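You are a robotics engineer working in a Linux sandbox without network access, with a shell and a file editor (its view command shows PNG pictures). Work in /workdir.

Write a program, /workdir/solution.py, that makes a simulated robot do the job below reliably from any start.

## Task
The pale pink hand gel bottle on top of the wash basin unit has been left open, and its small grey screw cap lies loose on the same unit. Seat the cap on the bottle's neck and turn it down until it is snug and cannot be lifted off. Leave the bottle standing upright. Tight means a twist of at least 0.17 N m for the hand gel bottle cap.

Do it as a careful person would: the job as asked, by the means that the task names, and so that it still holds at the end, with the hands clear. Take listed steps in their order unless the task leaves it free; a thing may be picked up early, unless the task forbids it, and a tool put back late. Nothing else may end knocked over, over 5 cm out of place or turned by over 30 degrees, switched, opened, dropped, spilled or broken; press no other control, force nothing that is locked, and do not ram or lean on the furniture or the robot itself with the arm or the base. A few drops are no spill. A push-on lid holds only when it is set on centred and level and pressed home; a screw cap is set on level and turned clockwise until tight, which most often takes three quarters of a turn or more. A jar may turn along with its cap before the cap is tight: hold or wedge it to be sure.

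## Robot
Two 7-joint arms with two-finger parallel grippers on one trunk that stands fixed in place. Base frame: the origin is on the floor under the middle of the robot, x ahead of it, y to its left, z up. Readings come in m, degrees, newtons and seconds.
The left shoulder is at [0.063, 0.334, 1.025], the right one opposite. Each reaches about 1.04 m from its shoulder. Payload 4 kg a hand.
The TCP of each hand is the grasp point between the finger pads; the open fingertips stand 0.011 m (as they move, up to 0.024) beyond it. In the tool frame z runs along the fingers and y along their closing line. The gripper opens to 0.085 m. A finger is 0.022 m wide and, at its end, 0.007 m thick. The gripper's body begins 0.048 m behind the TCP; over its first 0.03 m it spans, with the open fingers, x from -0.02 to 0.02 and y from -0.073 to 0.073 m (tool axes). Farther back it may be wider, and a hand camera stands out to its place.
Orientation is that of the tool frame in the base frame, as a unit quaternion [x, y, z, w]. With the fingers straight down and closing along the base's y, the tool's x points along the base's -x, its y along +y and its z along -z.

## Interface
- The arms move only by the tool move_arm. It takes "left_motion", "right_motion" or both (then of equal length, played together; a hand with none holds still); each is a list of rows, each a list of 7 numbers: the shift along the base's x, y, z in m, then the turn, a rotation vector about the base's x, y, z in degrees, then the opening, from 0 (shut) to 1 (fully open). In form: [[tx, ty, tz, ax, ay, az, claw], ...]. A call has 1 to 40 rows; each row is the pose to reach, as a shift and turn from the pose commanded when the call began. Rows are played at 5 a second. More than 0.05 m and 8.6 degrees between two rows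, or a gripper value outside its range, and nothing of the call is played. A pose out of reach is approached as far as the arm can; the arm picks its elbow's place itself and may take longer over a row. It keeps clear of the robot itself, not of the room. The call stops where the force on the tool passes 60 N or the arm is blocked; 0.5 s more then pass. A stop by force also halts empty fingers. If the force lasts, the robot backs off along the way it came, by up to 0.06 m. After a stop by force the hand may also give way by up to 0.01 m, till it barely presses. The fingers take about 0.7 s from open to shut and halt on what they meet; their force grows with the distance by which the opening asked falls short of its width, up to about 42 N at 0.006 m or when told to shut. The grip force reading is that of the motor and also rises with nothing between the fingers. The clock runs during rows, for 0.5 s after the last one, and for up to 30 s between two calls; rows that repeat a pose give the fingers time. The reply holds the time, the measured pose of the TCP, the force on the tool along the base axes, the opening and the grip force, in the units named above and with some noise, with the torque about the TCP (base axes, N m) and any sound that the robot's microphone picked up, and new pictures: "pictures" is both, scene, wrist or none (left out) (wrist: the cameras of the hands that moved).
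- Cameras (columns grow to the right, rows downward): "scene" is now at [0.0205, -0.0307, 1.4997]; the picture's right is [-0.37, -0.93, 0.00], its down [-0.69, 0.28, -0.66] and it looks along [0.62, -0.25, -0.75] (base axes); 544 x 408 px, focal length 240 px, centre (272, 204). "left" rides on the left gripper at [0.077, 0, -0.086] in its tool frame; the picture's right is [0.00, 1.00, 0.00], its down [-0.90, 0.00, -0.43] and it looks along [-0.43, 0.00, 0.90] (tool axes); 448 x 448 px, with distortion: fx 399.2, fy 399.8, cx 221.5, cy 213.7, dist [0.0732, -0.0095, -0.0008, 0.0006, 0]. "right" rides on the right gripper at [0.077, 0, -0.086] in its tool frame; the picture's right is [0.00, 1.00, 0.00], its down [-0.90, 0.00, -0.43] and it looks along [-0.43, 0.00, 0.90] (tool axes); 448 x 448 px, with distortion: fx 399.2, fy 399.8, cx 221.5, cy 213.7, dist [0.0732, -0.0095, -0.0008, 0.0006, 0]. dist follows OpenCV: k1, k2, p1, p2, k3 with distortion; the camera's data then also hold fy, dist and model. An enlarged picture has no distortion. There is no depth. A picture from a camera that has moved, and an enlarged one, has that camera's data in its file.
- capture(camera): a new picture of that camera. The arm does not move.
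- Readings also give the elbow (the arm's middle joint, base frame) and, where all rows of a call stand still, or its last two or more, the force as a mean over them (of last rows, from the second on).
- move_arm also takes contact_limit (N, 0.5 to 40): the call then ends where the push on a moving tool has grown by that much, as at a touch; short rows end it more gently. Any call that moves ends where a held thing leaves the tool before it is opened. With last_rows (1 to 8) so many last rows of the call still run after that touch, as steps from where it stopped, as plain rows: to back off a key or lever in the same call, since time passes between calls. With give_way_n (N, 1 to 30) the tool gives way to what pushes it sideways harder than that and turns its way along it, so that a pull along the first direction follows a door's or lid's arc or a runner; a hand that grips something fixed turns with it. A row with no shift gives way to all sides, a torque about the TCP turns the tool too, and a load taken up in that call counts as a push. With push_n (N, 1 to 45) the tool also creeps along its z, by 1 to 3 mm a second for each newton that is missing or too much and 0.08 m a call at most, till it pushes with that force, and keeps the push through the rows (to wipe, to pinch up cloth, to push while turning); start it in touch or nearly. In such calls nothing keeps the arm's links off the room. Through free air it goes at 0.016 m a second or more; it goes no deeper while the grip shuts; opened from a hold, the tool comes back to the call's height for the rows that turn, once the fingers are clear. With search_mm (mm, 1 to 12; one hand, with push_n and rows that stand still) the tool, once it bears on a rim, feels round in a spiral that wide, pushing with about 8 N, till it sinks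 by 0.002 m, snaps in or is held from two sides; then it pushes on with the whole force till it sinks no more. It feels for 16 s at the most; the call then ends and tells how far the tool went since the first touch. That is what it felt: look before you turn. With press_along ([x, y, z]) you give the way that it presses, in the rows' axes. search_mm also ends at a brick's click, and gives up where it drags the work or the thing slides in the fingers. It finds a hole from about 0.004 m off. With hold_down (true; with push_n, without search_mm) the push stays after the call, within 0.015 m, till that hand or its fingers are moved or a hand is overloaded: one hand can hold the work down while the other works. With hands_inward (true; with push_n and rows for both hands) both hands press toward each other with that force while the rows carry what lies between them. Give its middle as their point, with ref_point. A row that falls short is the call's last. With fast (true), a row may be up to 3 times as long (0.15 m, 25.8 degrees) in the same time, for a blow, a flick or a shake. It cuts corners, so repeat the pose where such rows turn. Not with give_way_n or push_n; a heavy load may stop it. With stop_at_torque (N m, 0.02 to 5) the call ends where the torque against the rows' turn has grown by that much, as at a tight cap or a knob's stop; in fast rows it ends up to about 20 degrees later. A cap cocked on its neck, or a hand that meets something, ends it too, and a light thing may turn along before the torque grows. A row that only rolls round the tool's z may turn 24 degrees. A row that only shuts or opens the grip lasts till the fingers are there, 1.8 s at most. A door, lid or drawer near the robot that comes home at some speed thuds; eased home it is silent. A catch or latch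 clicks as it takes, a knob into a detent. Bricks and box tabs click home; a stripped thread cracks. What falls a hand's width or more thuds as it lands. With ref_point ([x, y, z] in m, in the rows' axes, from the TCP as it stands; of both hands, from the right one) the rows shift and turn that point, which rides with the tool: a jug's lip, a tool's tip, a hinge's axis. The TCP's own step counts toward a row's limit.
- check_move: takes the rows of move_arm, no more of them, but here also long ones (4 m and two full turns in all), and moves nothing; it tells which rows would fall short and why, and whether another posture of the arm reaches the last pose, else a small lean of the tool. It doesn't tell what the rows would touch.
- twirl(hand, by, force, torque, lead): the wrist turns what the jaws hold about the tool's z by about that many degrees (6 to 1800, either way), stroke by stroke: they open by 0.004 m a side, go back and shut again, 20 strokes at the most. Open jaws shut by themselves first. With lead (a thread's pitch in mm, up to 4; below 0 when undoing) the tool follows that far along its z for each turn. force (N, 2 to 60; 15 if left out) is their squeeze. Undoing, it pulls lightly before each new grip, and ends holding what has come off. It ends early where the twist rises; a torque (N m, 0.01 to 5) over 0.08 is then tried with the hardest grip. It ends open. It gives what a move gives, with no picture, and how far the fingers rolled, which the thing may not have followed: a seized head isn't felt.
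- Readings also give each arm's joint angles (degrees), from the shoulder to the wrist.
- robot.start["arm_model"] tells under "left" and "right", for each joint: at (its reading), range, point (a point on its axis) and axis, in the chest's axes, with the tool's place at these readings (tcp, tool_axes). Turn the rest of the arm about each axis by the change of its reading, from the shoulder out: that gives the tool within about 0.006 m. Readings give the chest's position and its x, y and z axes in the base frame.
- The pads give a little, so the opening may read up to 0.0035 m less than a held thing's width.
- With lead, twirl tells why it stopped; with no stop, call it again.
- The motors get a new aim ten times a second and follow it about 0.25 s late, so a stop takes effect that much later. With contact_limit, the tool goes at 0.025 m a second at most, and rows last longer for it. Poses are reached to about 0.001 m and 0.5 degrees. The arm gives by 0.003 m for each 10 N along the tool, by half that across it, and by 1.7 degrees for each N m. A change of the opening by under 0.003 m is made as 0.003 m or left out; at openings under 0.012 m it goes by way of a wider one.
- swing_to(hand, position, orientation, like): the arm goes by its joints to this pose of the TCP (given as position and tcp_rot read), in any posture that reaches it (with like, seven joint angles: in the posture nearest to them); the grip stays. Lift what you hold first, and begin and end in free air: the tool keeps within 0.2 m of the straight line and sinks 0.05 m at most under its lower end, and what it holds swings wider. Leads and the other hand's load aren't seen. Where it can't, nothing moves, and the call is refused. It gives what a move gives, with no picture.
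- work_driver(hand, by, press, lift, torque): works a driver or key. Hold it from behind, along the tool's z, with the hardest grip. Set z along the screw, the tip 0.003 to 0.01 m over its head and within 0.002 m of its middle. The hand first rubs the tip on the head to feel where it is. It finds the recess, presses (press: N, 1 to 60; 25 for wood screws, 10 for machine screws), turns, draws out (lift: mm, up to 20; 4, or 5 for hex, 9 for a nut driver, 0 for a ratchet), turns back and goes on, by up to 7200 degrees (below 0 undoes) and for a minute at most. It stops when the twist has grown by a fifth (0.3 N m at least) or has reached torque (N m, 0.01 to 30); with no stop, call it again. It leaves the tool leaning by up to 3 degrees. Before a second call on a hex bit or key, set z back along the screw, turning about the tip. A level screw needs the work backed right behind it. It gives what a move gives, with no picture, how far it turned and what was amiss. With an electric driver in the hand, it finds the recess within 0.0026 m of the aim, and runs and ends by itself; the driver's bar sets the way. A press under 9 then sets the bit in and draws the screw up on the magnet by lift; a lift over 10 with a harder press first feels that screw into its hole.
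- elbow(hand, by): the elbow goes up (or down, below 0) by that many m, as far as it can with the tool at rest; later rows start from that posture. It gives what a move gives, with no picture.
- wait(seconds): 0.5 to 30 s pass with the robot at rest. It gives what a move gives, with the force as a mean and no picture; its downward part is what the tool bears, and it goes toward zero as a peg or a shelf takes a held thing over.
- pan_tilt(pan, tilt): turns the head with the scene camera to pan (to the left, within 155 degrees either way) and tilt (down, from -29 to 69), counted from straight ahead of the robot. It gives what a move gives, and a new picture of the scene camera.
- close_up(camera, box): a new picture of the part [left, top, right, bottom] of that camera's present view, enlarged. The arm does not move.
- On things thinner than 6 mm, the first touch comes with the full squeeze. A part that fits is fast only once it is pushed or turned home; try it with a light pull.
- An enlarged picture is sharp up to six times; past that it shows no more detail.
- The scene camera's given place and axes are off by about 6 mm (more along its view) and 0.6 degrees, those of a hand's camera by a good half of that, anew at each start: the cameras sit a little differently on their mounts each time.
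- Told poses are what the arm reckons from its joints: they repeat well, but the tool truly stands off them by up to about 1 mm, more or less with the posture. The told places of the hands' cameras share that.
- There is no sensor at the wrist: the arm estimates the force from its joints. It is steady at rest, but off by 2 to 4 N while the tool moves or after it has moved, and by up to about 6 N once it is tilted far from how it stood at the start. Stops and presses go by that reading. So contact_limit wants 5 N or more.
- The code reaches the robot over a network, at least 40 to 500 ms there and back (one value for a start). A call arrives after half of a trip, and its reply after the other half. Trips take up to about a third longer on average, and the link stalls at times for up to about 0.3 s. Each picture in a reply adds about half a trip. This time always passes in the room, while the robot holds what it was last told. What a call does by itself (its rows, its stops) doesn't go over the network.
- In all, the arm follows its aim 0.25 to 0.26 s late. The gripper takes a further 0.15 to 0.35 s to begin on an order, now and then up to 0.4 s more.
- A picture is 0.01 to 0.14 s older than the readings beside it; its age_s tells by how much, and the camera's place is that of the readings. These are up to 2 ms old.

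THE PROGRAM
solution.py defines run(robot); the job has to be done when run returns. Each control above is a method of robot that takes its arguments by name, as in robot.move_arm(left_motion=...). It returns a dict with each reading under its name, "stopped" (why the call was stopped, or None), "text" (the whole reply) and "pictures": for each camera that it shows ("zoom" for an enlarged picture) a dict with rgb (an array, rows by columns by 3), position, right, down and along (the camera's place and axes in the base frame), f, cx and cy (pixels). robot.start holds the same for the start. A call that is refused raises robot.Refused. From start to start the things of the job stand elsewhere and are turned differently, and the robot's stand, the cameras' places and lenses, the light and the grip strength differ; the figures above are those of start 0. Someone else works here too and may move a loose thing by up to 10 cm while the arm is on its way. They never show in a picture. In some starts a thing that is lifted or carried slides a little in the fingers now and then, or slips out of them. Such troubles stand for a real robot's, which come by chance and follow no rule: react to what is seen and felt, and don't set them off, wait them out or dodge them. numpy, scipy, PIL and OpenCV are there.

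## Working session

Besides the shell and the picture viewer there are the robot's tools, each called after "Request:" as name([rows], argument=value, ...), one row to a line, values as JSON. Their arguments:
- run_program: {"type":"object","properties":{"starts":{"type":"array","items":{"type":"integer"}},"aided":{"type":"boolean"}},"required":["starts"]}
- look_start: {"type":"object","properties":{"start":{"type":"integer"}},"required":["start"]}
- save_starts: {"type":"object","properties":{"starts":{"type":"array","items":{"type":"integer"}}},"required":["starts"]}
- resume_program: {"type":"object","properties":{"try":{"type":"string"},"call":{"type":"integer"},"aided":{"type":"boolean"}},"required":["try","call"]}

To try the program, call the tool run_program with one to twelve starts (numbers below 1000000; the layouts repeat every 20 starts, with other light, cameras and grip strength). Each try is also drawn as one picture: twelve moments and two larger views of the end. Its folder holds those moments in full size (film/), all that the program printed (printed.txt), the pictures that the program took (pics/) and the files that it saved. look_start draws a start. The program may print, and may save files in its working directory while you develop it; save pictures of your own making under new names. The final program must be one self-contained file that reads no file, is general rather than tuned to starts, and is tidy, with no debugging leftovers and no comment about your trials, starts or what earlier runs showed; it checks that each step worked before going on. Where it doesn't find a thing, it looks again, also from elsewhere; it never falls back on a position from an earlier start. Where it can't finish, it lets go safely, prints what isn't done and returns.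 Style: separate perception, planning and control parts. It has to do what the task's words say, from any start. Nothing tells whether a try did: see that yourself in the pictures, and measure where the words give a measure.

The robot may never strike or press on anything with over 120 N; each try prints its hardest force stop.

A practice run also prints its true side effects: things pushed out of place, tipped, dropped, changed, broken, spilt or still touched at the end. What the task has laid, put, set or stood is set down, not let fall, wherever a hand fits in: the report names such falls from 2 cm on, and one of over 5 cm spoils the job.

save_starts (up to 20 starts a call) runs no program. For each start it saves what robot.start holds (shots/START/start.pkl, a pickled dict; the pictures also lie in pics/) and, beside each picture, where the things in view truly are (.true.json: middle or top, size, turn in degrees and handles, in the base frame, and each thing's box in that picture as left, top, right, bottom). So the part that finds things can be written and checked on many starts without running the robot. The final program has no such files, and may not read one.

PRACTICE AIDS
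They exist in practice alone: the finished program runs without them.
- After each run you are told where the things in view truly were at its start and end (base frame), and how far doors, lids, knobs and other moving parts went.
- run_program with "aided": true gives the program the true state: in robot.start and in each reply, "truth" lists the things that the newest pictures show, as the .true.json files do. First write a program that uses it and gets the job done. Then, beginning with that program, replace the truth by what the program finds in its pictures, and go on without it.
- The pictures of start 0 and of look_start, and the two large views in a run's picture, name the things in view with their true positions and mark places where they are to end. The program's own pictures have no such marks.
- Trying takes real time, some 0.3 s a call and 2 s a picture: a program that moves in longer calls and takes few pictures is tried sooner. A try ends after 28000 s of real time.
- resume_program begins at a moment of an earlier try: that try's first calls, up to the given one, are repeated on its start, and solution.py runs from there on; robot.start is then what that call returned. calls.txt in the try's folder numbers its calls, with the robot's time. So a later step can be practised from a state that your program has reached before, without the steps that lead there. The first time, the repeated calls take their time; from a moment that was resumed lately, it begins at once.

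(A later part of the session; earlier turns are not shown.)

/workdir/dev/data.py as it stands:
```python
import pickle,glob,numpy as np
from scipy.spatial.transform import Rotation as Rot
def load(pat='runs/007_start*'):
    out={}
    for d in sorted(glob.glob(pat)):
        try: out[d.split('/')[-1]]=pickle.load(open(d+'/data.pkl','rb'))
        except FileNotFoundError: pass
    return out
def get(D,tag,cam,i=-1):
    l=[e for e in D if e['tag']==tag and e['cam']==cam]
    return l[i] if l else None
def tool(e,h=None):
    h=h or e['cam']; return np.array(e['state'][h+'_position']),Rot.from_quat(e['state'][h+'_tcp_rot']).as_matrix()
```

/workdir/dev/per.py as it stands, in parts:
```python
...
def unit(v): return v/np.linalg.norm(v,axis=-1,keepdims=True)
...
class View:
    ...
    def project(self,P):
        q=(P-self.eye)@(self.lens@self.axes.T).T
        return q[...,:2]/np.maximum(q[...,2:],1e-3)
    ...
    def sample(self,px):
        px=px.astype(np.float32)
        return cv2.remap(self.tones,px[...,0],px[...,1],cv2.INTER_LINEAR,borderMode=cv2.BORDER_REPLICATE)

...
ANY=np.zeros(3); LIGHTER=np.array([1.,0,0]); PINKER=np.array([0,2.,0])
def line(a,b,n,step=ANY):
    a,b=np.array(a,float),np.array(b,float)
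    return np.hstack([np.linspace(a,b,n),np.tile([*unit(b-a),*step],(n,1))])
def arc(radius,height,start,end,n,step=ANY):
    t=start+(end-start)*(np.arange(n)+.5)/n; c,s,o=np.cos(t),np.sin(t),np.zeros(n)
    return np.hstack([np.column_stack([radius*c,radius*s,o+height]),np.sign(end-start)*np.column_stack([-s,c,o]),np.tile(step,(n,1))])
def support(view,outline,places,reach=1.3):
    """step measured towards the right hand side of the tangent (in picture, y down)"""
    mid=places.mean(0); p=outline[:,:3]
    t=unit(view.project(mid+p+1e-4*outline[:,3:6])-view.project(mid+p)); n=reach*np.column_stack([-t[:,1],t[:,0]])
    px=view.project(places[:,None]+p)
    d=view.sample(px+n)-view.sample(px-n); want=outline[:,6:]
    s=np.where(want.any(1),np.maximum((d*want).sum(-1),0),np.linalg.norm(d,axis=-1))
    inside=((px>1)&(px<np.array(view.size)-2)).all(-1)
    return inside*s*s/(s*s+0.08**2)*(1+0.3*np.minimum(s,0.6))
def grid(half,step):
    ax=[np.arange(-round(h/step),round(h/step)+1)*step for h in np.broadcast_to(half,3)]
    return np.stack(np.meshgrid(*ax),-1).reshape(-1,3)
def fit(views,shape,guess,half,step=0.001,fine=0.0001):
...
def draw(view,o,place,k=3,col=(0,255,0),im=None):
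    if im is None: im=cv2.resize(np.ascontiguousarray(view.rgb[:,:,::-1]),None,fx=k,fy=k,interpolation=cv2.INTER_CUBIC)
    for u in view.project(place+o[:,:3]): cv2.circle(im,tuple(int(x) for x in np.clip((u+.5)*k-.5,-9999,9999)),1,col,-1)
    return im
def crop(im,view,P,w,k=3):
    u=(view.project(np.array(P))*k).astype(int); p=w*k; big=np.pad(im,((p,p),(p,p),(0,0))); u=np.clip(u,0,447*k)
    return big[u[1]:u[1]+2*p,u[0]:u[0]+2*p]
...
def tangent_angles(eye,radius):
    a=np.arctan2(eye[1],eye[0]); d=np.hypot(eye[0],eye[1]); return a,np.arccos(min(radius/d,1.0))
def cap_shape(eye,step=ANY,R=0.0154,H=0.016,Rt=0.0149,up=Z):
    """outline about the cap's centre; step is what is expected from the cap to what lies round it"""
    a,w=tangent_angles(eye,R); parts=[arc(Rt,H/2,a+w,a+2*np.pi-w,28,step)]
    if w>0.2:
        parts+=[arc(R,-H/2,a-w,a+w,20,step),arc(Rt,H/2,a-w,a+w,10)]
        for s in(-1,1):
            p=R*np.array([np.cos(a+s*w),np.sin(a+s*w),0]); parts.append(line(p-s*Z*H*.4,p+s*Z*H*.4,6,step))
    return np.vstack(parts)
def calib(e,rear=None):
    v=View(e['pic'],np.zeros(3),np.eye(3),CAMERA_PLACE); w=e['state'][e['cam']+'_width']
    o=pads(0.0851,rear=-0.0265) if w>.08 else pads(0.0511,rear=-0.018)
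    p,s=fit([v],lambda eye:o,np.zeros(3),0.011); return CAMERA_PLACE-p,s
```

View /workdir/dev/m.png

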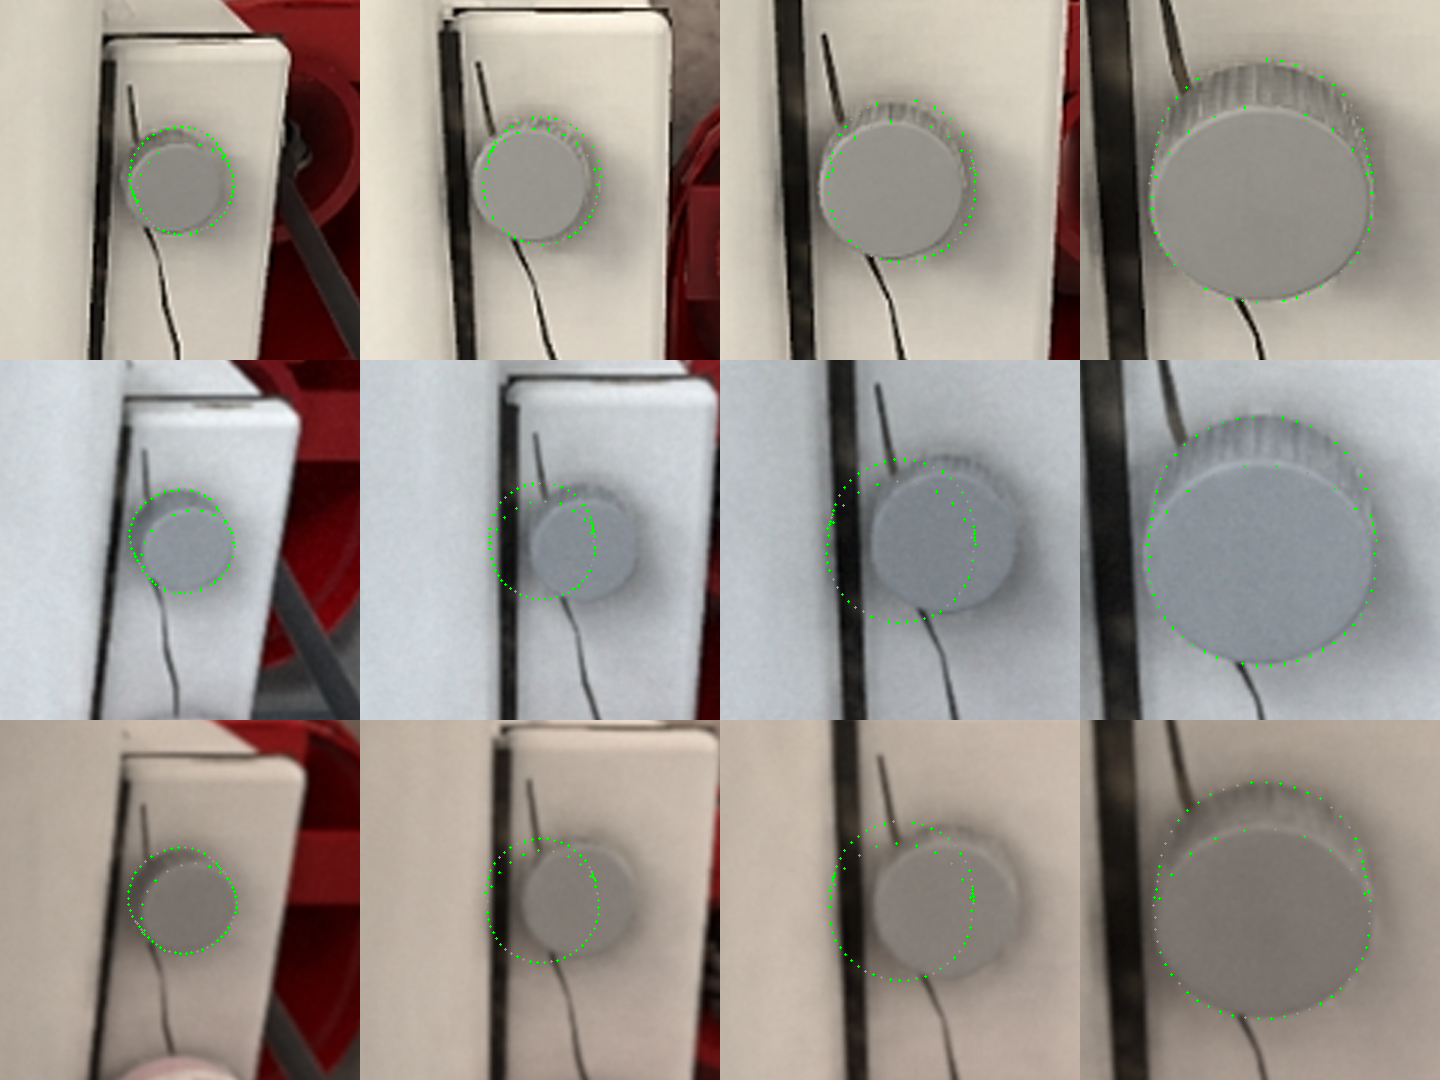

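```bash
cd /workdir; cat > dev/t6.py <<'EOF'
import sys; sys.path.insert(0,'dev')
from data import *; from per import *
np.set_printoptions(suppress=True,precision=3,linewidth=200)
A=load('runs/00[67]_start*'); ims=[]
for k,D in A.items():
    e=get(D,'above','right'); 
    if e is None: continue
    m,_=calib(get(D,'near','right',0)); row=[]
    for tag in('above','near'):
        e=get(D,tag,'right',0); v=View(e['pic'],*tool(e),m); c=np.array(e['truth']['cap']['centre'])
        g=grid([.008,.008,0],.001)+c+[0,0,.008]; t=v.sample(v.project(g)[None])[0]
        row+=[np.median(t,0),t.std(0)]
    print(k,*row)
    e=get(D,'above','right',0); v=View(e['pic'],*tool(e),m)
    L=cv2.GaussianBlur(v.tones[...,0],(0,0),0.8); gm=np.hypot(cv2.Sobel(L,5,1,0)/8,cv2.Sobel(L,5,0,1)/8)
    im=np.clip(gm/0.03*255,0,255).astype(np.uint8); im=cv2.resize(np.dstack([im]*3),None,fx=2,fy=2)
    ims.append(crop(im,v,c,55,2))
ims=ims[:24]
while len(ims)%8: ims.append(ims[0]*0)
cv2.imwrite('dev/m.png',np.vstack([np.hstack(ims[i:i+8]) for i in range(0,len(ims),8)]))
EOF
python dev/t6.py
```

```text
006_start1 [-0.349 -0.019  0.027] [0.006 0.003 0.004] [-0.367 -0.021  0.03 ] [0.009 0.004 0.003]
006_start10 [-0.362 -0.017  0.025] [0.008 0.006 0.005] [-0.381 -0.015  0.025] [0.01  0.006 0.006]
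006_start11 [-0.332 -0.026  0.024] [0.005 0.003 0.003] [-0.393 -0.036  0.031] [0.01  0.002 0.003]
006_start19 [-0.335 -0.027  0.03 ] [0.008 0.004 0.004] [-0.344 -0.028  0.032] [0.01  0.004 0.004]
006_start2 [-0.378 -0.007  0.018] [0.006 0.005 0.005] [-0.37 -0.01  0.02] [0.006 0.004 0.004]
006_start3 [-0.292 -0.018  0.019] [0.009 0.005 0.005] [-0.412 -0.022  0.019] [0.012 0.005 0.005]
006_start4 [-0.328 -0.019  0.024] [0.008 0.006 0.005] [-0.371 -0.022  0.029] [0.009 0.005 0.005]
006_start5 [-0.337 -0.013  0.016] [0.005 0.004 0.003] [-0.343 -0.018  0.02 ] [0.007 0.004 0.003]
006_start6 [-0.305 -0.015  0.02 ] [0.004 0.003 0.002] [-0.328 -0.023  0.028] [0.005 0.002 0.002]
006_start7 [-0.386 -0.021  0.028] [0.008 0.006 0.005] [-0.403 -0.021  0.028] [0.009 0.006 0.007]
006_start8 [-0.363 -0.026  0.032] [0.003 0.002 0.002] [-0.372 -0.026  0.03 ] [0.005 0.003 0.002]
006_start9 [-0.357 -0.011  0.022] [0.003 0.002 0.002] [-0.387 -0.01   0.018] [0.008 0.002 0.002]
007_start12 [-0.353 -0.017  0.023] [0.004 0.003 0.002] [-0.369 -0.018  0.021] [0.009 0.003 0.002]
007_start13 [-0.358 -0.019  0.021] [0.008 0.004 0.004] [-0.369 -0.022  0.024] [0.009 0.004 0.004]
007_start14 [-0.33 -0.02  0.02] [0.006 0.002 0.003] [-0.406 -0.025  0.022] [0.011 0.003 0.003]
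007_start15 [-0.336 -0.023  0.019] [0.006 0.003 0.003] [-0.377 -0.026  0.025] [0.01  0.003 0.003]
007_start16 [-0.339 -0.026  0.029] [0.007 0.004 0.004] [-0.422 -0.028  0.031] [0.012 0.004 0.004]
007_start17 [-0.314 -0.02   0.022] [0.006 0.003 0.003] [-0.405 -0.022  0.029] [0.01  0.004 0.004]
007_start18 [-0.342 -0.024  0.023] [0.004 0.003 0.003] [-0.384 -0.023  0.028] [0.005 0.003 0.003]
007_start20 [-0.343 -0.022  0.025] [0.004 0.002 0.002] [-0.384 -0.024  0.028] [0.009 0.002 0.002]
007_start21 [-0.354 -0.018  0.024] [0.004 0.003 0.003] [-0.384 -0.018  0.023] [0.007 0.003 0.003]
007_start22 [-0.348 -0.014  0.015] [0.005 0.004 0.003] [-0.356 -0.012  0.017] [0.005 0.003 0.003]
007_start28 [-0.361 -0.017  0.016] [0.007 0.005 0.005] [-0.393 -0.015  0.015] [0.008 0.005 0.005]
007_start39 [-0.316 -0.026  0.025] [0.004 0.002 0.003] [-0.362 -0.029  0.028] [0.007 0.002 0.002]
```

View /workdir/dev/m.png

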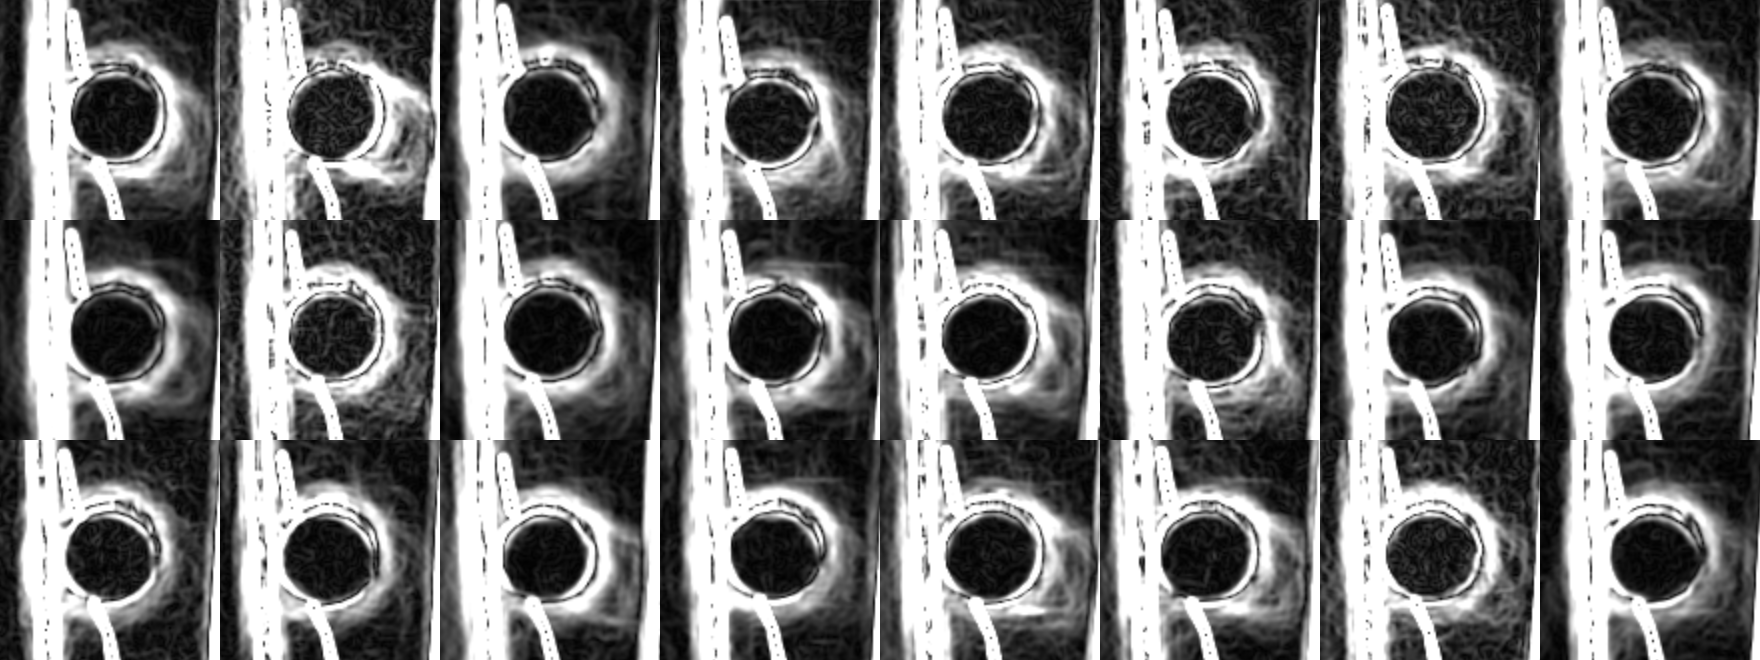

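```bash
cd /workdir; sed -i 's/s\*s\/(s\*s+0.08\*\*2)\*(1+0.3\*np.minimum(s,0.6))/s\/(s+0.06)/' dev/per.py; sed -i 's/pads(0.0511,rear=-0.018)/pads(0.0511,rear=-0.017)/' dev/per.py
cat > dev/t7.py <<'EOF'
import sys; sys.path.insert(0,'dev')
from data import *; from per import *
np.set_printoptions(suppress=True,precision=1,linewidth=200)
A=load(); ims=[]; E=[]; M={}
for k,D in A.items():
    M[k]=dict(right=calib(get(D,'near','right'))[0],left=calib(get(D,'pre','left'))[0]); row=[]
    for tag in('grip','wait','high','hover'):
        e=get(D,tag,'right'); p0,R=tool(e); v=View(e['pic'],p0,R,M[k]['right']); c=np.array(e['truth']['cap']['centre'])
        sh=lambda eye:cap_shape(eye); p,s=fit([v],sh,p0-[0,0,.018],[0.006,0.001,0.010]); row+=[*(p-c)*1000,s*10]
        if len(ims)<12: ims.append(crop(draw(v,sh(v.eye-p),p),v,p,70))
    E.append(row); print(k[4:],np.array(row))
print(np.mean(E,0)); print(np.std(E,0)); pickle.dump(M,open('/tmp/M.pkl','wb'))
cv2.imwrite('dev/m.png',np.vstack([np.hstack(ims[i:i+4]) for i in range(0,12,4)]))
EOF
python dev/t7.py
```

```text
start12 [-0.1 -0.  -0.   7.1  0.6  0.2 -0.8  7.2  1.7  0.1 -1.6  7.6  2.6 -0.4 -1.8  7.4]
start13 [ 1.   0.1  0.4  6.8  2.5 -0.2 -1.5  6.9  1.4 -0.7 -0.6  7.3  2.3  0.1 -0.7  7.3]
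start14 [ 1.1  0.4 -0.   6.3  2.5 -0.5 -2.8  6.   0.9 -0.6 -0.6  6.9  1.3 -0.5  0.   6.7]
start15 [ 0.8  0.2 -0.7  6.8  0.5  0.2 -0.8  6.8  0.5  0.3 -1.6  7.2  0.6  0.4 -0.6  7.3]
start16 [ 1.2  0.  -0.8  6.6  1.1  0.  -0.1  6.3  1.2 -0.6 -1.8  7.3  1.2 -0.7 -0.5  7.2]
start17 [ 1.3  0.3 -1.1  6.8  1.1 -0.5  0.5  6.7  1.4 -0.4 -0.9  7.2  1.7  0.4 -0.6  7.1]
start18 [ 1.  -1.3 -1.1  6.7  1.3 -0.3 -0.9  6.7  1.3 -0.7 -1.2  7.1  1.2 -0.6 -1.7  7. ]
start20 [-0.   0.8 -0.   6.9 -0.   1.2 -0.5  6.2 -0.8  0.8  0.9  7.  -0.3  0.8 -0.4  7.1]
start21 [ 0.  -0.  -0.3  6.9  1.1  0.5 -1.7  6.8  0.3 -0.  -0.5  7.1  0.2  0.4 -0.3  7.3]
start22 [ 0.5 -0.6 -0.1  7.   1.2 -0.3 -1.1  6.8  1.  -1.  -0.7  7.5  1.4 -0.6 -1.   7.5]
start28 [ 0.   0.4 -0.6  7.3  0.8  1.1 -1.9  6.9  0.2  0.9 -0.9  7.7  0.1  1.4 -0.3  7.6]
start39 [ 0.6  0.3  0.4  6.7  2.5 -0.8 -2.   6.1  1.  -0.2  0.1  7.3  0.7  0.3  0.6  7.2]
[ 0.6  0.  -0.4  6.8  1.3  0.1 -1.1  6.6  0.8 -0.2 -0.8  7.3  1.1  0.1 -0.6  7.2]
[0.5 0.5 0.5 0.2 0.8 0.6 0.9 0.4 0.7 0.6 0.7 0.2 0.8 0.6 0.6 0.2]
```

View /workdir/dev/m.png

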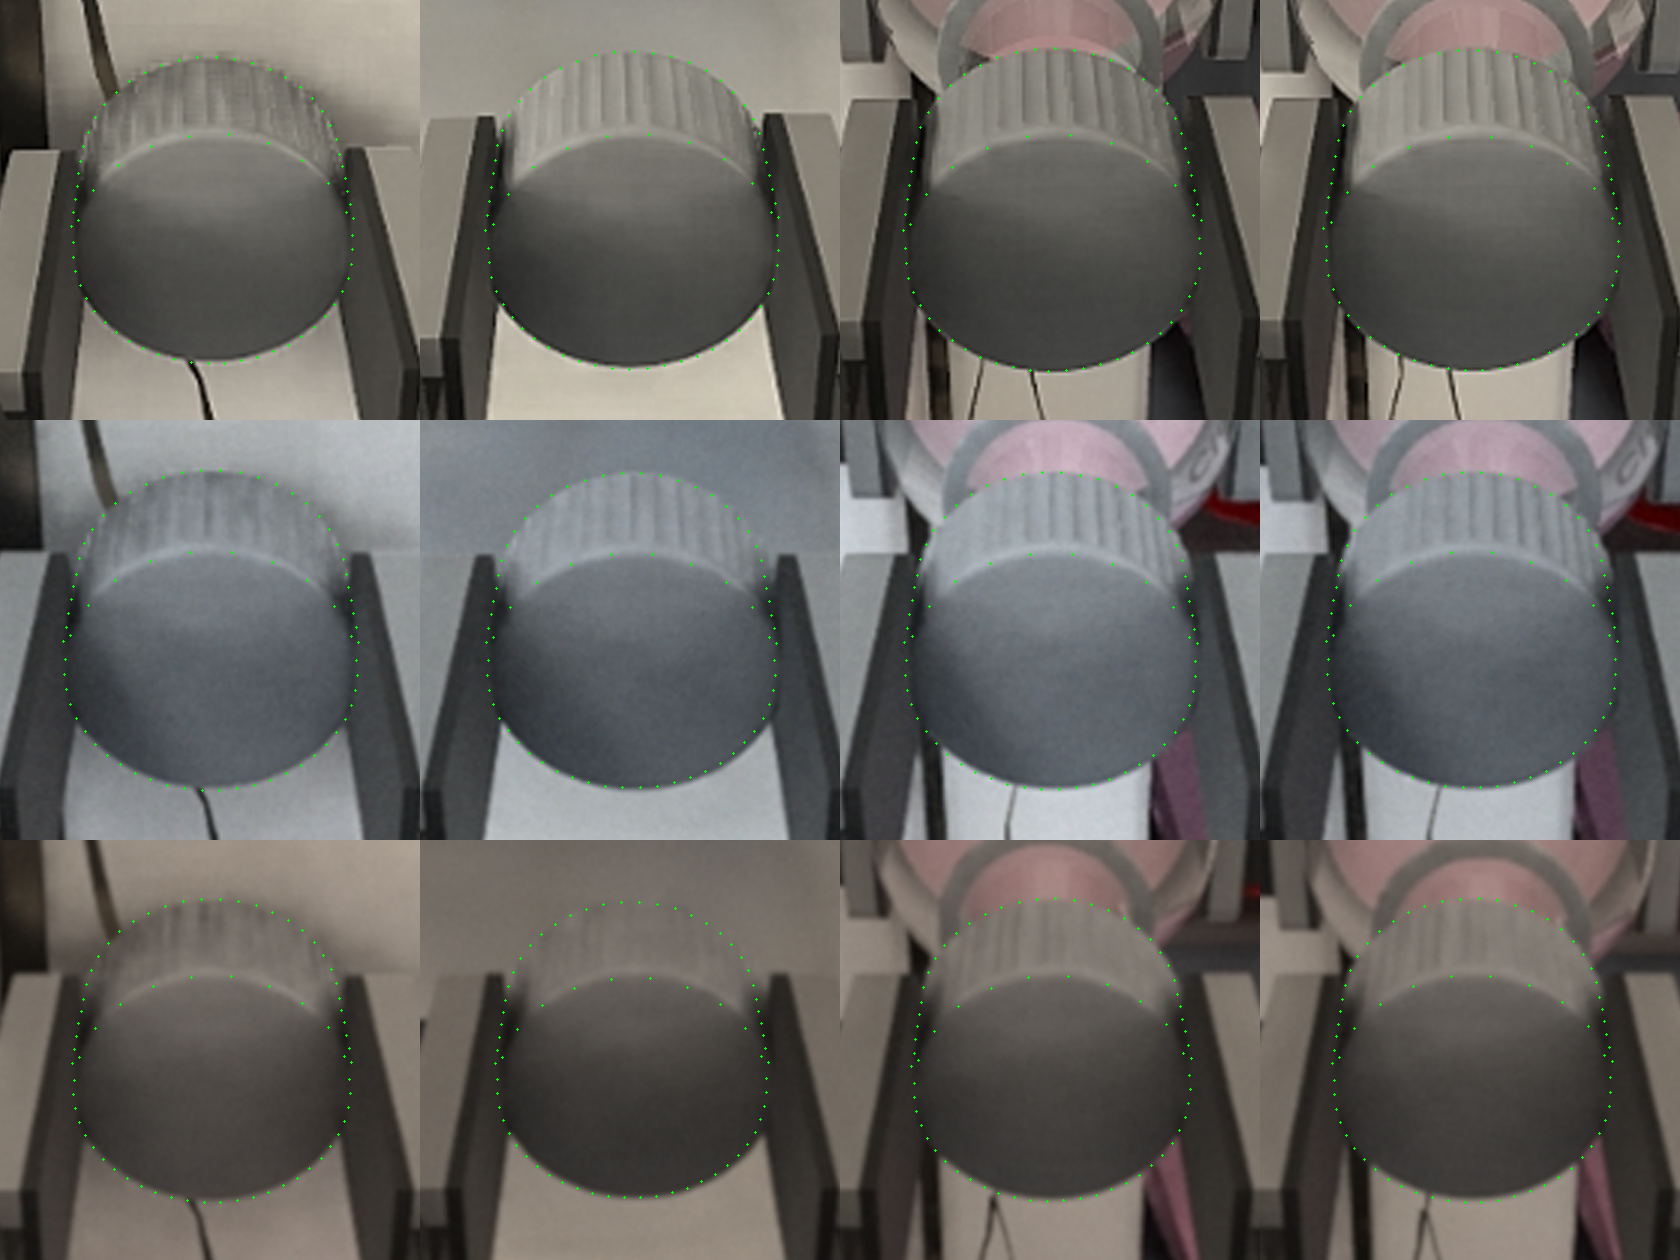

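```bash
cd /workdir; cat > dev/t8.py <<'EOF'
import sys; sys.path.insert(0,'dev')
from data import *; from per import *
np.set_printoptions(suppress=True,precision=1,linewidth=200)
A=load(); M=pickle.load(open('/tmp/M.pkl','rb')); V={}
for tag,cam in(('pre','left'),('pre2','left'),('hover','left'),('survey2','right'),('above','right')):
    for k,D in A.items():
        e=get(D,tag,cam); c=np.array(e['truth']['bottle']['centre']); c[2]=0.828
        V.setdefault(tag,[]).append((View(e['pic'],*tool(e),M[k][cam]),c))
def ring(part,r,h,eye,step):
    a,w=tangent_angles(eye,r)
    return {'near':arc(r,h,a-w*.85,a+w*.85,24,step),'far':arc(r,h,a+w*1.1,a+2*np.pi-w*1.1,24,step),'all':arc(r,h,0,2*np.pi,40,step)}[part]
def scan(name,part,rs,hs,tags,step=ANY):
    for tag in tags:
        S=np.array([[np.mean([support(v,ring(part,r,h,v.eye-c,step),c[None]).mean() for v,c in V[tag]]) for h in hs] for r in rs])
        i,j=np.unravel_index(S.argmax(),S.shape); print(name,tag,round(rs[i]*1000,1),round(hs[j]*1000,1),round(S.max(),2))
ar=lambda a,b,s=.5:np.arange(a,b+1e-6,s)/1000
scan('gel far','far',ar(24,29),ar(73,81),V.keys(),-PINKER)
scan('label top','near',ar(27,30),ar(73,84),('pre','pre2','survey2','above'),-PINKER)
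scan('label bottom','near',ar(27,30),ar(7,18),('pre','pre2','survey2','above'),PINKER)
scan('gel bottom','near',ar(24,30),ar(0,6),('pre','pre2','survey2','above'),-PINKER)
scan('collar out','all',ar(13.5,16,.25),ar(114,120),V.keys())
scan('collar in','all',ar(10.5,13,.25),ar(114,120),V.keys())
ims=[]
for tag,i,P,w in(('pre2',0,.07,200),('hover',3,.11,200),('survey2',1,.07,100)):
    v,c=V[tag][i]; k=600//w//1; k=2 if w==200 else 4
    o=np.vstack([ring('all',r,h,v.eye-c,ANY) for r,h in((.0265,.077),(.0285,.012),(.0285,0),(.0148,.117),(.012,.117))])
    ims.append(crop(draw(v,o,c,k),v,c+[0,0,P],w,k)[:,100:700])
cv2.imwrite('dev/m.png',np.hstack(ims))
EOF
python dev/t8.py
```

```text
gel far pre 24.0 73.0 0.54
gel far pre2 25.0 73.0 0.58
gel far hover 25.5 73.0 0.53
gel far survey2 26.0 73.0 0.57
gel far above 26.0 73.0 0.61
label top pre 27.0 82.5 0.42
label top pre2 27.5 82.0 0.47
label top survey2 28.0 82.5 0.58
label top above 28.0 82.5 0.59
label bottom pre 29.0 18.0 0.54
label bottom pre2 29.0 18.0 0.48
label bottom survey2 27.0 14.5 0.38
label bottom above 27.0 14.5 0.52
gel bottom pre 26.0 2.5 0.6
gel bottom pre2 26.5 2.5 0.59
gel bottom survey2 26.0 0.5 0.43
gel bottom above 25.0 0.0 0.57
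collar out pre 15.8 116.0 0.67
collar out pre2 13.5 117.5 0.62
collar out hover 15.2 116.0 0.57
collar out survey2 15.2 115.5 0.64
collar out above 16.0 116.0 0.33
collar in pre 11.8 117.5 0.67
collar in pre2 12.2 117.5 0.67
collar in hover 12.2 117.5 0.55
collar in survey2 11.0 116.0 0.62
collar in above 11.0 117.0 0.32
```

View /workdir/dev/m.png

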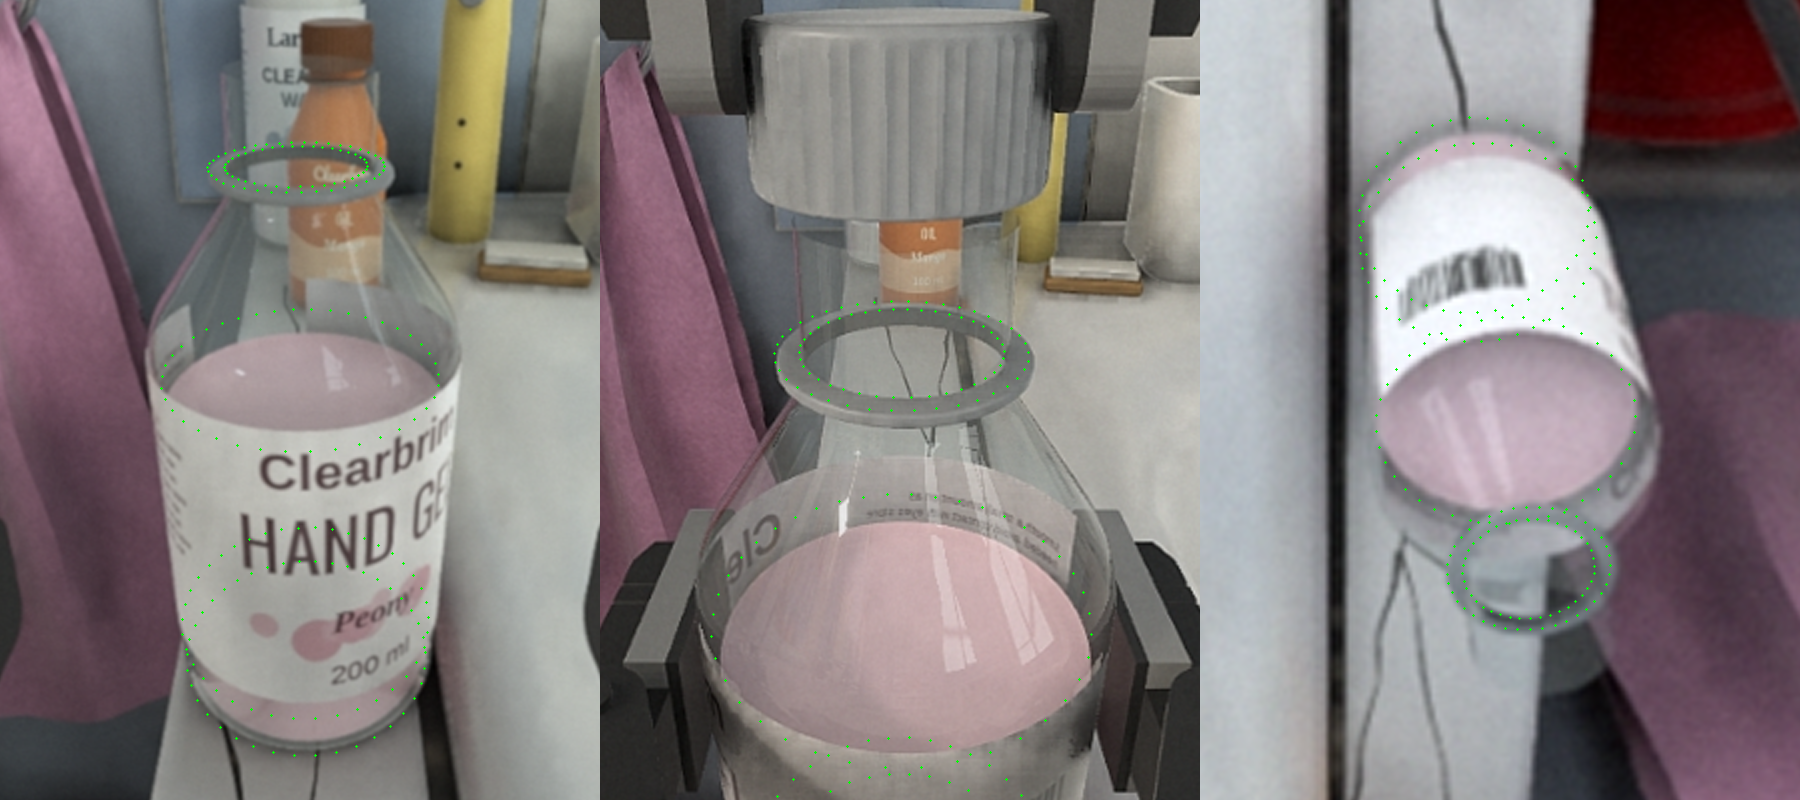

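```bash
cd /workdir; python - <<'EOF'
s=open('dev/t8.py').read()
i=s.index("scan('gel far'"); 
s=s[:i]+'''
def joint(name,parts,rs,hs,tags,step=ANY):
    S=np.array([[np.mean([support(v,ring(p,r,h+dh,v.eye-c,step),c[None]).mean() for t in tags for v,c in V[t] for p,dh in parts]) for h in hs] for r in rs])
    i,j=np.unravel_index(S.argmax(),S.shape); print(name,round(rs[i]*1000,2),round(hs[j]*1000,2),round(S.max(),2))
joint('gel far',[('far',0)],ar(25,28),ar(68,75),V.keys(),-PINKER)
joint('label top',[('near',0)],ar(27,30),ar(80,85),('pre','pre2','survey2','above'),-PINKER)
joint('label bot',[('near',0)],ar(27,30),ar(13,20),('pre','pre2','survey2','above'),PINKER)
joint('gel bot',[('near',0)],ar(25,28),ar(0,5),('pre','pre2','survey2','above'),-PINKER)
for t in(.0015,.002,.0025):
  joint('outer',[('far',0),('near',-t)],ar(14.5,16,.25),ar(116,119,.25),('pre','pre2','survey2','hover'))
  joint('inner',[('near',0),('far',-t)],ar(11,13,.25),ar(116,119,.25),('pre','pre2','survey2','hover'))
for tag in V:
    T=[]
    for v,c in V[tag]:
        g=grid([.008,.008,0],.002)+c+[.008,0,.071]; T.append(np.median(v.sample(v.project(g)[None])[0],0))
    print(tag,np.round(np.min(T,0),2).tolist(),np.round(np.max(T,0),2).tolist())
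'''
open('dev/t8.py','w').write(s)
EOF
python dev/t8.py
```

```text
gel far 26.5 72.0 0.57
label top 28.0 82.5 0.51
label bot 30.0 19.5 0.47
gel bot 27.0 3.5 0.54
outer 15.0 116.75 0.64
inner 11.5 116.75 0.61
outer 14.5 116.75 0.64
inner 11.75 117.0 0.61
outer 14.5 117.25 0.63
inner 12.0 117.25 0.6
pre [-0.18000000715255737, 0.10000000149011612, 0.03999999910593033] [-0.07999999821186066, 0.11999999731779099, 0.05000000074505806]
pre2 [-0.12999999523162842, 0.10000000149011612, 0.03999999910593033] [-0.03999999910593033, 0.11999999731779099, 0.05000000074505806]
hover [-0.15000000596046448, 0.10000000149011612, 0.03999999910593033] [0.019999999552965164, 0.12999999523162842, 0.12999999523162842]
survey2 [-0.20000000298023224, 0.10000000149011612, 0.03999999910593033] [-0.07999999821186066, 0.12999999523162842, 0.05000000074505806]
above [-0.1899999976158142, 0.10000000149011612, 0.05000000074505806] [-0.07999999821186066, 0.12999999523162842, 0.05000000074505806]
```

```bash
cd /workdir; cat >> dev/per.py <<'EOF'
GEL_R,GEL_TOP,GEL_BOT=0.0263,0.072,0.0025
BODY_R,LAB_BOT,LAB_TOP=0.028,0.0165,0.0825
COL_R,COL_IN,COL_TOP,COL_T=0.015,0.0118,0.117,0.0017
def near_arc(eye,r,h,n,step=ANY):
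    a,w=tangent_angles(eye,r); return arc(r,h,a-.9*w,a+.9*w,n,step)
def far_arc(eye,r,h,n,step=ANY):
    a,w=tangent_angles(eye,r); return arc(r,h,a+w,a+2*np.pi-w,n,step)
def bottle_shape(eye):
    parts=[far_arc(eye,COL_R,COL_TOP,18),near_arc(eye,COL_R,COL_TOP-COL_T,16),near_arc(eye,COL_IN,COL_TOP,10),far_arc(eye,COL_IN,COL_TOP-COL_T,12),
           far_arc(eye,GEL_R,GEL_TOP,24,-PINKER),near_arc(eye,BODY_R,LAB_TOP,16,-PINKER),near_arc(eye,BODY_R,LAB_BOT,10,PINKER),near_arc(eye,GEL_R,GEL_BOT,10,-PINKER)]
    a,w=tangent_angles(eye,BODY_R)
    for s in(-1,1):
        p=BODY_R*np.array([np.cos(a+s*w),np.sin(a+s*w),0]); parts.append(line(p+Z*LAB_BOT,p+Z*LAB_TOP,8))
    return np.vstack(parts)
def cap_mask(view):
    L,rg,bg=cv2.split(cv2.GaussianBlur(view.tones,(0,0),0.9))
    slope=np.hypot(cv2.Sobel(L,cv2.CV_32F,1,0),cv2.Sobel(L,cv2.CV_32F,0,1))/8
    return (slope<0.008)&(L>-0.75)&(L<-0.15)&(abs(rg+0.02)<0.05)&(abs(bg-0.02)<0.05)
def gel_mask(view):
    L,rg,bg=cv2.split(view.tones)
    return (L>-0.4)&(rg>0.05)&(rg<0.2)&(bg>0)&(bg<0.15)
def discs(view,mask,tolerance):
    mask=mask.astype(np.uint8)
    mask=cv2.morphologyEx(mask,cv2.MORPH_CLOSE,cv2.getStructuringElement(cv2.MORPH_ELLIPSE,(3,3)))
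    mask=cv2.morphologyEx(mask,cv2.MORPH_OPEN,cv2.getStructuringElement(cv2.MORPH_ELLIPSE,(11,11)))
    out=[]
    for c in cv2.findContours(mask,cv2.RETR_EXTERNAL,cv2.CHAIN_APPROX_NONE)[0]:
        rays=np.column_stack([c[:,0],np.ones(len(c))])@np.linalg.inv(view.lens).T@view.axes.T
        if len(c)<40 or rays[:,2].max()>-0.2: continue
        q=rays[:,:2]/-rays[:,2:]; w=np.ones(len(q))
        for _ in range(5):
            s=np.linalg.lstsq(np.column_stack([2*q,np.ones(len(q))])*w[:,None],(q*q).sum(1)*w,rcond=None)[0]
            r=np.sqrt(s[2]+s[:2]@s[:2]); e=np.linalg.norm(q-s[:2],axis=1)/r-1; w=1/np.sqrt(1+(e/0.03)**2)
        if np.mean(abs(e))<tolerance: out.append((np.r_[s[:2],-1],r,np.mean(abs(e))))
    return out
def meet(sights):
    A=[np.eye(3)-np.outer(unit(d),unit(d)) for _,d in sights]
    p=np.linalg.solve(sum(A),sum(a@e for a,(e,_) in zip(A,sights)))
    return p,max(np.linalg.norm(a@(p-e)) for a,(e,_) in zip(A,sights))
EOF
cat > dev/t9.py <<'EOF'
import sys; sys.path.insert(0,'dev')
from data import *; from per import *
np.set_printoptions(suppress=True,precision=1,linewidth=220)
A=load('runs/00[67]_start*')
for k,D in A.items():
    m=calib(get(D,'near','right',0))[0]; out=[]
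    for name,mask,R,tol,dz in(('cap',cap_mask,0.0145,0.06,.008),('bottle',gel_mask,GEL_R,0.12,0.072-0.0665)):
      S=[]
      for tag in('survey','survey2','above','near')[:4 if name=='cap' else 2]:
        e=get(D,tag,'right',0)
        if e is None: continue
        v=View(e['pic'],*tool(e),m); c=np.array(e['truth'][name]['centre'])+[0,0,dz]; h=v.eye[2]-c[2]
        ds=discs(v,mask(v),tol); good=[d for d in ds if np.linalg.norm(v.eye+d[0]*h-c)<0.012]
        if good: d=good[0]; S.append((v.eye,d[0])); out.append(f"{len(ds)}:r{d[1]*h*1000:.1f},e{d[2]*100:.0f},{((v.eye+d[0]*h-c)*1000)[:2]}")
        else: out.append(f'{len(ds)}:MISS')
      if len(S)>1: p,g=meet(S[:2]); out.append(f'=> {(p-c)*1000} g{g*1000:.1f} |')
    print(k[2:].replace('_start','.'),*out)
EOF
python dev/t9.py
```

```text
6.1 1:r12.5,e5,[-1.5  3.4] 1:r12.1,e4,[-0.5  1.6] 1:r12.6,e4,[0.3 1. ] 1:r13.4,e2,[1.2 0.1] => [-1.4  2.   2.1] g1.0 | 0:MISS 0:MISS
6.10 1:r11.9,e5,[-0.  -0.7] 1:r12.1,e5,[ 0. -0.] 1:r12.4,e5,[0.3 0.2] 1:r13.0,e5,[-0.  -0.7] => [ 0.3  0.  -1.7] g0.2 | 1:r24.4,e10,[3.7 1.1] 0:MISS
6.11 0:MISS 1:r12.1,e6,[-1.5 -1.6] 1:r13.1,e4,[ 0.  -1.2] 1:r13.4,e3,[ 0.1 -0.3] => [-1.8 -0.8  6.8] g0.4 | 1:r25.4,e10,[ 1.3 -1.9] 0:MISS
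6.19 1:r12.0,e5,[ 2.2 -0.1] 1:r12.0,e5,[ 0.7 -1.4] 1:r12.4,e4,[ 1.7 -1.1] 1:r13.5,e4,[ 2.2 -1.1] => [-0.8 -2.2  6.8] g0.1 | 0:MISS 0:MISS
6.2 1:r12.7,e4,[ 0.  -2.1] 1:r12.2,e5,[ 0.2 -2.1] 1:r12.6,e3,[ 0.6 -1.2] 1:r13.5,e2,[ 0.2 -0.8] => [ 0.2 -2.1 -0.4] g0.1 | 1:r23.4,e6,[ 5.2 -1.2] 1:r24.9,e8,[ 3.9 -1.6] => [ 2.  -1.9  2.9] g0.3 |
6.3 1:r11.5,e3,[-1.8 -1.7] 1:r11.9,e4,[-1.8 -1.9] 1:r12.6,e4,[ 0.1 -0.8] 1:r13.3,e3,[ 0.4 -0.3] => [-2.  -1.9  0.7] g0.1 | 1:r25.6,e9,[ 0.2 -0.6] 1:MISS
6.4 0:MISS 0:MISS 1:r12.8,e3,[-0.  0.] 1:r13.5,e5,[ 0.3 -0.2] => [-0.3 -0.1  1.2] g0.1 | 1:r26.7,e12,[-0.7 -0.5] 0:MISS
6.5 1:r11.9,e5,[ 0.8 -0.2] 1:r12.0,e3,[ 1. -1.] 1:r12.5,e3,[ 0.6 -0.5] 1:r13.6,e4,[0.6 0. ] => [ 0.7 -0.7  1.2] g0.3 | 0:MISS 0:MISS
6.6 1:r11.8,e4,[ 0.4 -0.3] 1:r12.6,e5,[-1.1  0.8] 1:r12.9,e4,[-0.3  0.7] 1:r13.6,e5,[0.2 0.8] => [-0.5  0.2  0.6] g0.9 | 1:r24.5,e6,[4.6 0.2] 0:MISS
6.7 1:r11.7,e6,[0.5 0.6] 1:r11.9,e4,[-0.   0.8] 1:r12.3,e3,[0.1 0.6] 1:r13.4,e3,[0.5 0.1] => [0.1 0.6 0.5] g0.3 | 1:r24.8,e8,[3.3 2.1] 0:MISS
6.8 1:r12.2,e5,[-1.8 -0.5] 1:r12.0,e5,[-2.1 -0.7] 1:r12.5,e4,[-0.8 -0.9] 1:r13.5,e4,[-0.7 -0.3] => [-2.2 -0.9  1.2] g0.0 | 1:r22.7,e6,[ 2.  -0.7] 0:MISS
6.9 1:r12.6,e3,[0.9 1.4] 2:r12.6,e4,[0.5 1.2] 1:r12.8,e3,[0.8 0.2] 1:r13.7,e2,[1.5 0.2] => [0.2 1.2 1.4] g0.1 | 1:r24.8,e6,[6.3 2.6] 0:MISS
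7.12 1:r12.7,e4,[-2.  -2.6] 1:r12.7,e4,[-1.  -2.9] 2:r12.7,e4,[-0.5 -2.1] 1:r13.5,e3,[ 0.3 -1.4] => [-1.2 -2.7 -0.9] g0.5 | 1:r23.2,e6,[2.2 0.4] 1:r23.9,e4,[ 3.5 -0.3] => [ 1.2 -0.1  2. ] g0.6 |
7.13 1:r12.9,e5,[-0.2  0.6] 0:MISS 1:r12.8,e3,[ 0.6 -0.2] 1:r13.8,e3,[ 2.6 -0.2] => [-0.3  0.   1.3] g0.5 | 1:r21.6,e9,[ 6.  -2.3] 1:r24.7,e5,[4.2 1.6] => [ 17.5   3.5 -14. ] g1.2 |
7.14 1:r11.8,e4,[ 3.  -0.1] 1:r12.2,e6,[1.9 0.8] 0:MISS 1:r13.4,e2,[1.9 0.4] => [ 2.8  0.5 -1.1] g0.7 | 0:MISS 0:MISS
7.15 1:r11.3,e4,[0.7 0.4] 1:r12.2,e5,[0.  0.7] 1:r12.8,e4,[0.8 0. ] 1:r13.3,e3,[1.7 0.4] => [0.2 0.5 0.2] g0.3 | 1:r22.7,e7,[6.9 0.9] 1:r23.2,e6,[ 4.6 -0.5] => [ 0.3 -0.3  5.1] g0.7 |
7.16 1:r11.3,e4,[-0.7 -2.2] 1:r12.1,e4,[-0.5 -2.1] 1:r12.8,e4,[ 0.2 -1. ] 1:r12.9,e3,[ 0.4 -0.4] => [-0.4 -2.  -0.6] g0.0 | 1:r22.5,e9,[ 3.1 -3.7] 1:r25.2,e10,[ 1.  -1.8] => [ 5.7 -1.4 -5.3] g1.2 |
7.17 1:r12.2,e4,[ 0.2 -2.2] 1:r12.2,e4,[ 1.3 -2. ] 1:r13.4,e5,[ 0.5 -0.7] 1:r13.3,e3,[1.1 0.1] => [ 1.4 -2.  -2.2] g0.4 | 1:r24.8,e6,[ 4.  -0.7] 1:r25.4,e11,[ 4.4 -2.3] => [ 1.1 -1.7  4.5] g0.4 |
7.18 1:r12.4,e6,[-1.1 -1.8] 1:r12.0,e5,[-0.4 -2.6] 1:r12.7,e5,[-0.2 -2.1] 1:r13.2,e3,[ 0.4 -1.1] => [-1.1 -2.4  1.3] g0.5 | 0:MISS 1:r25.6,e11,[ 1.7 -0.3]
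7.20 1:r11.8,e4,[-0.1  1.3] 1:r12.2,e6,[-1.2  1.5] 0:MISS 1:r13.4,e4,[0.  0.8] => [-1.1  1.5  1.3] g0.5 | 0:MISS 0:MISS
7.21 1:r11.8,e5,[-1.4 -1.1] 1:r12.2,e4,[-0.6 -0.3] 1:r12.5,e3,[-0.8 -0.3] 1:r13.5,e3,[1. 0.] => [ 0.1  0.1 -4. ] g0.2 | 0:MISS 0:MISS
7.22 1:r12.1,e5,[-2.2 -2.9] 1:r12.5,e4,[-1.8 -2.6] 1:r12.7,e3,[-0.4 -1.8] 1:r13.5,e3,[ 0.3 -1. ] => [-1.4 -2.7 -1.4] g0.1 | 1:r22.8,e7,[ 3.3 -1.2] 1:r23.6,e6,[ 3.4 -2. ] => [ 0.7 -1.8  2.5] g0.1 |
7.28 1:r12.3,e4,[-0.4 -0.5] 1:r12.4,e6,[-1.  -0.7] 1:r12.5,e4,[-0.6 -0.1] 1:r13.4,e3,[-0.3  0.3] => [-1.2 -0.9  1.7] g0.2 | 1:r22.2,e6,[ 4.1 -0.9] 1:r24.0,e6,[2.1 1.9] => [ 11.7   3.2 -10.1] g1.1 |
7.39 1:r11.6,e4,[-0.5  1.7] 1:r12.6,e5,[-1.   2.4] 0:MISS 1:r13.3,e3,[0.5 0.6] => [ 0.   2.4 -1.8] g0.4 | 0:MISS 0:MISS
```

```bash
cd /workdir; cat > dev/t10.py <<'EOF'
import sys; sys.path.insert(0,'dev')
from data import *; from per import *
A=load('runs/00[67]_start*'); rows=[[],[],[],[]]
for k in ['006_start1','006_start4','006_start11','006_start5','007_start13','007_start14','007_start20','007_start39']:
    D=A[k]; m=calib(get(D,'near','right',0))[0]
    for row,(tag,name,mask) in zip(rows,(('survey2','cap',cap_mask),('near','cap',cap_mask),('survey','bottle',gel_mask),('survey2','bottle',gel_mask))):
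        e=get(D,tag,'right',0); v=View(e['pic'],*tool(e),m); c=np.array(e['truth'][name]['centre'])
        im=v.rgb[:,:,::-1].copy(); im[mask(v)]=im[mask(v)]*np.array([.5,1,.5])
        row.append(crop(cv2.resize(im,None,fx=2,fy=2,interpolation=cv2.INTER_NEAREST),v,c,58,2))
cv2.imwrite('dev/m.png',np.vstack([np.hstack(r) for r in rows]))
EOF
python dev/t10.py
```

```text
(no output)
```

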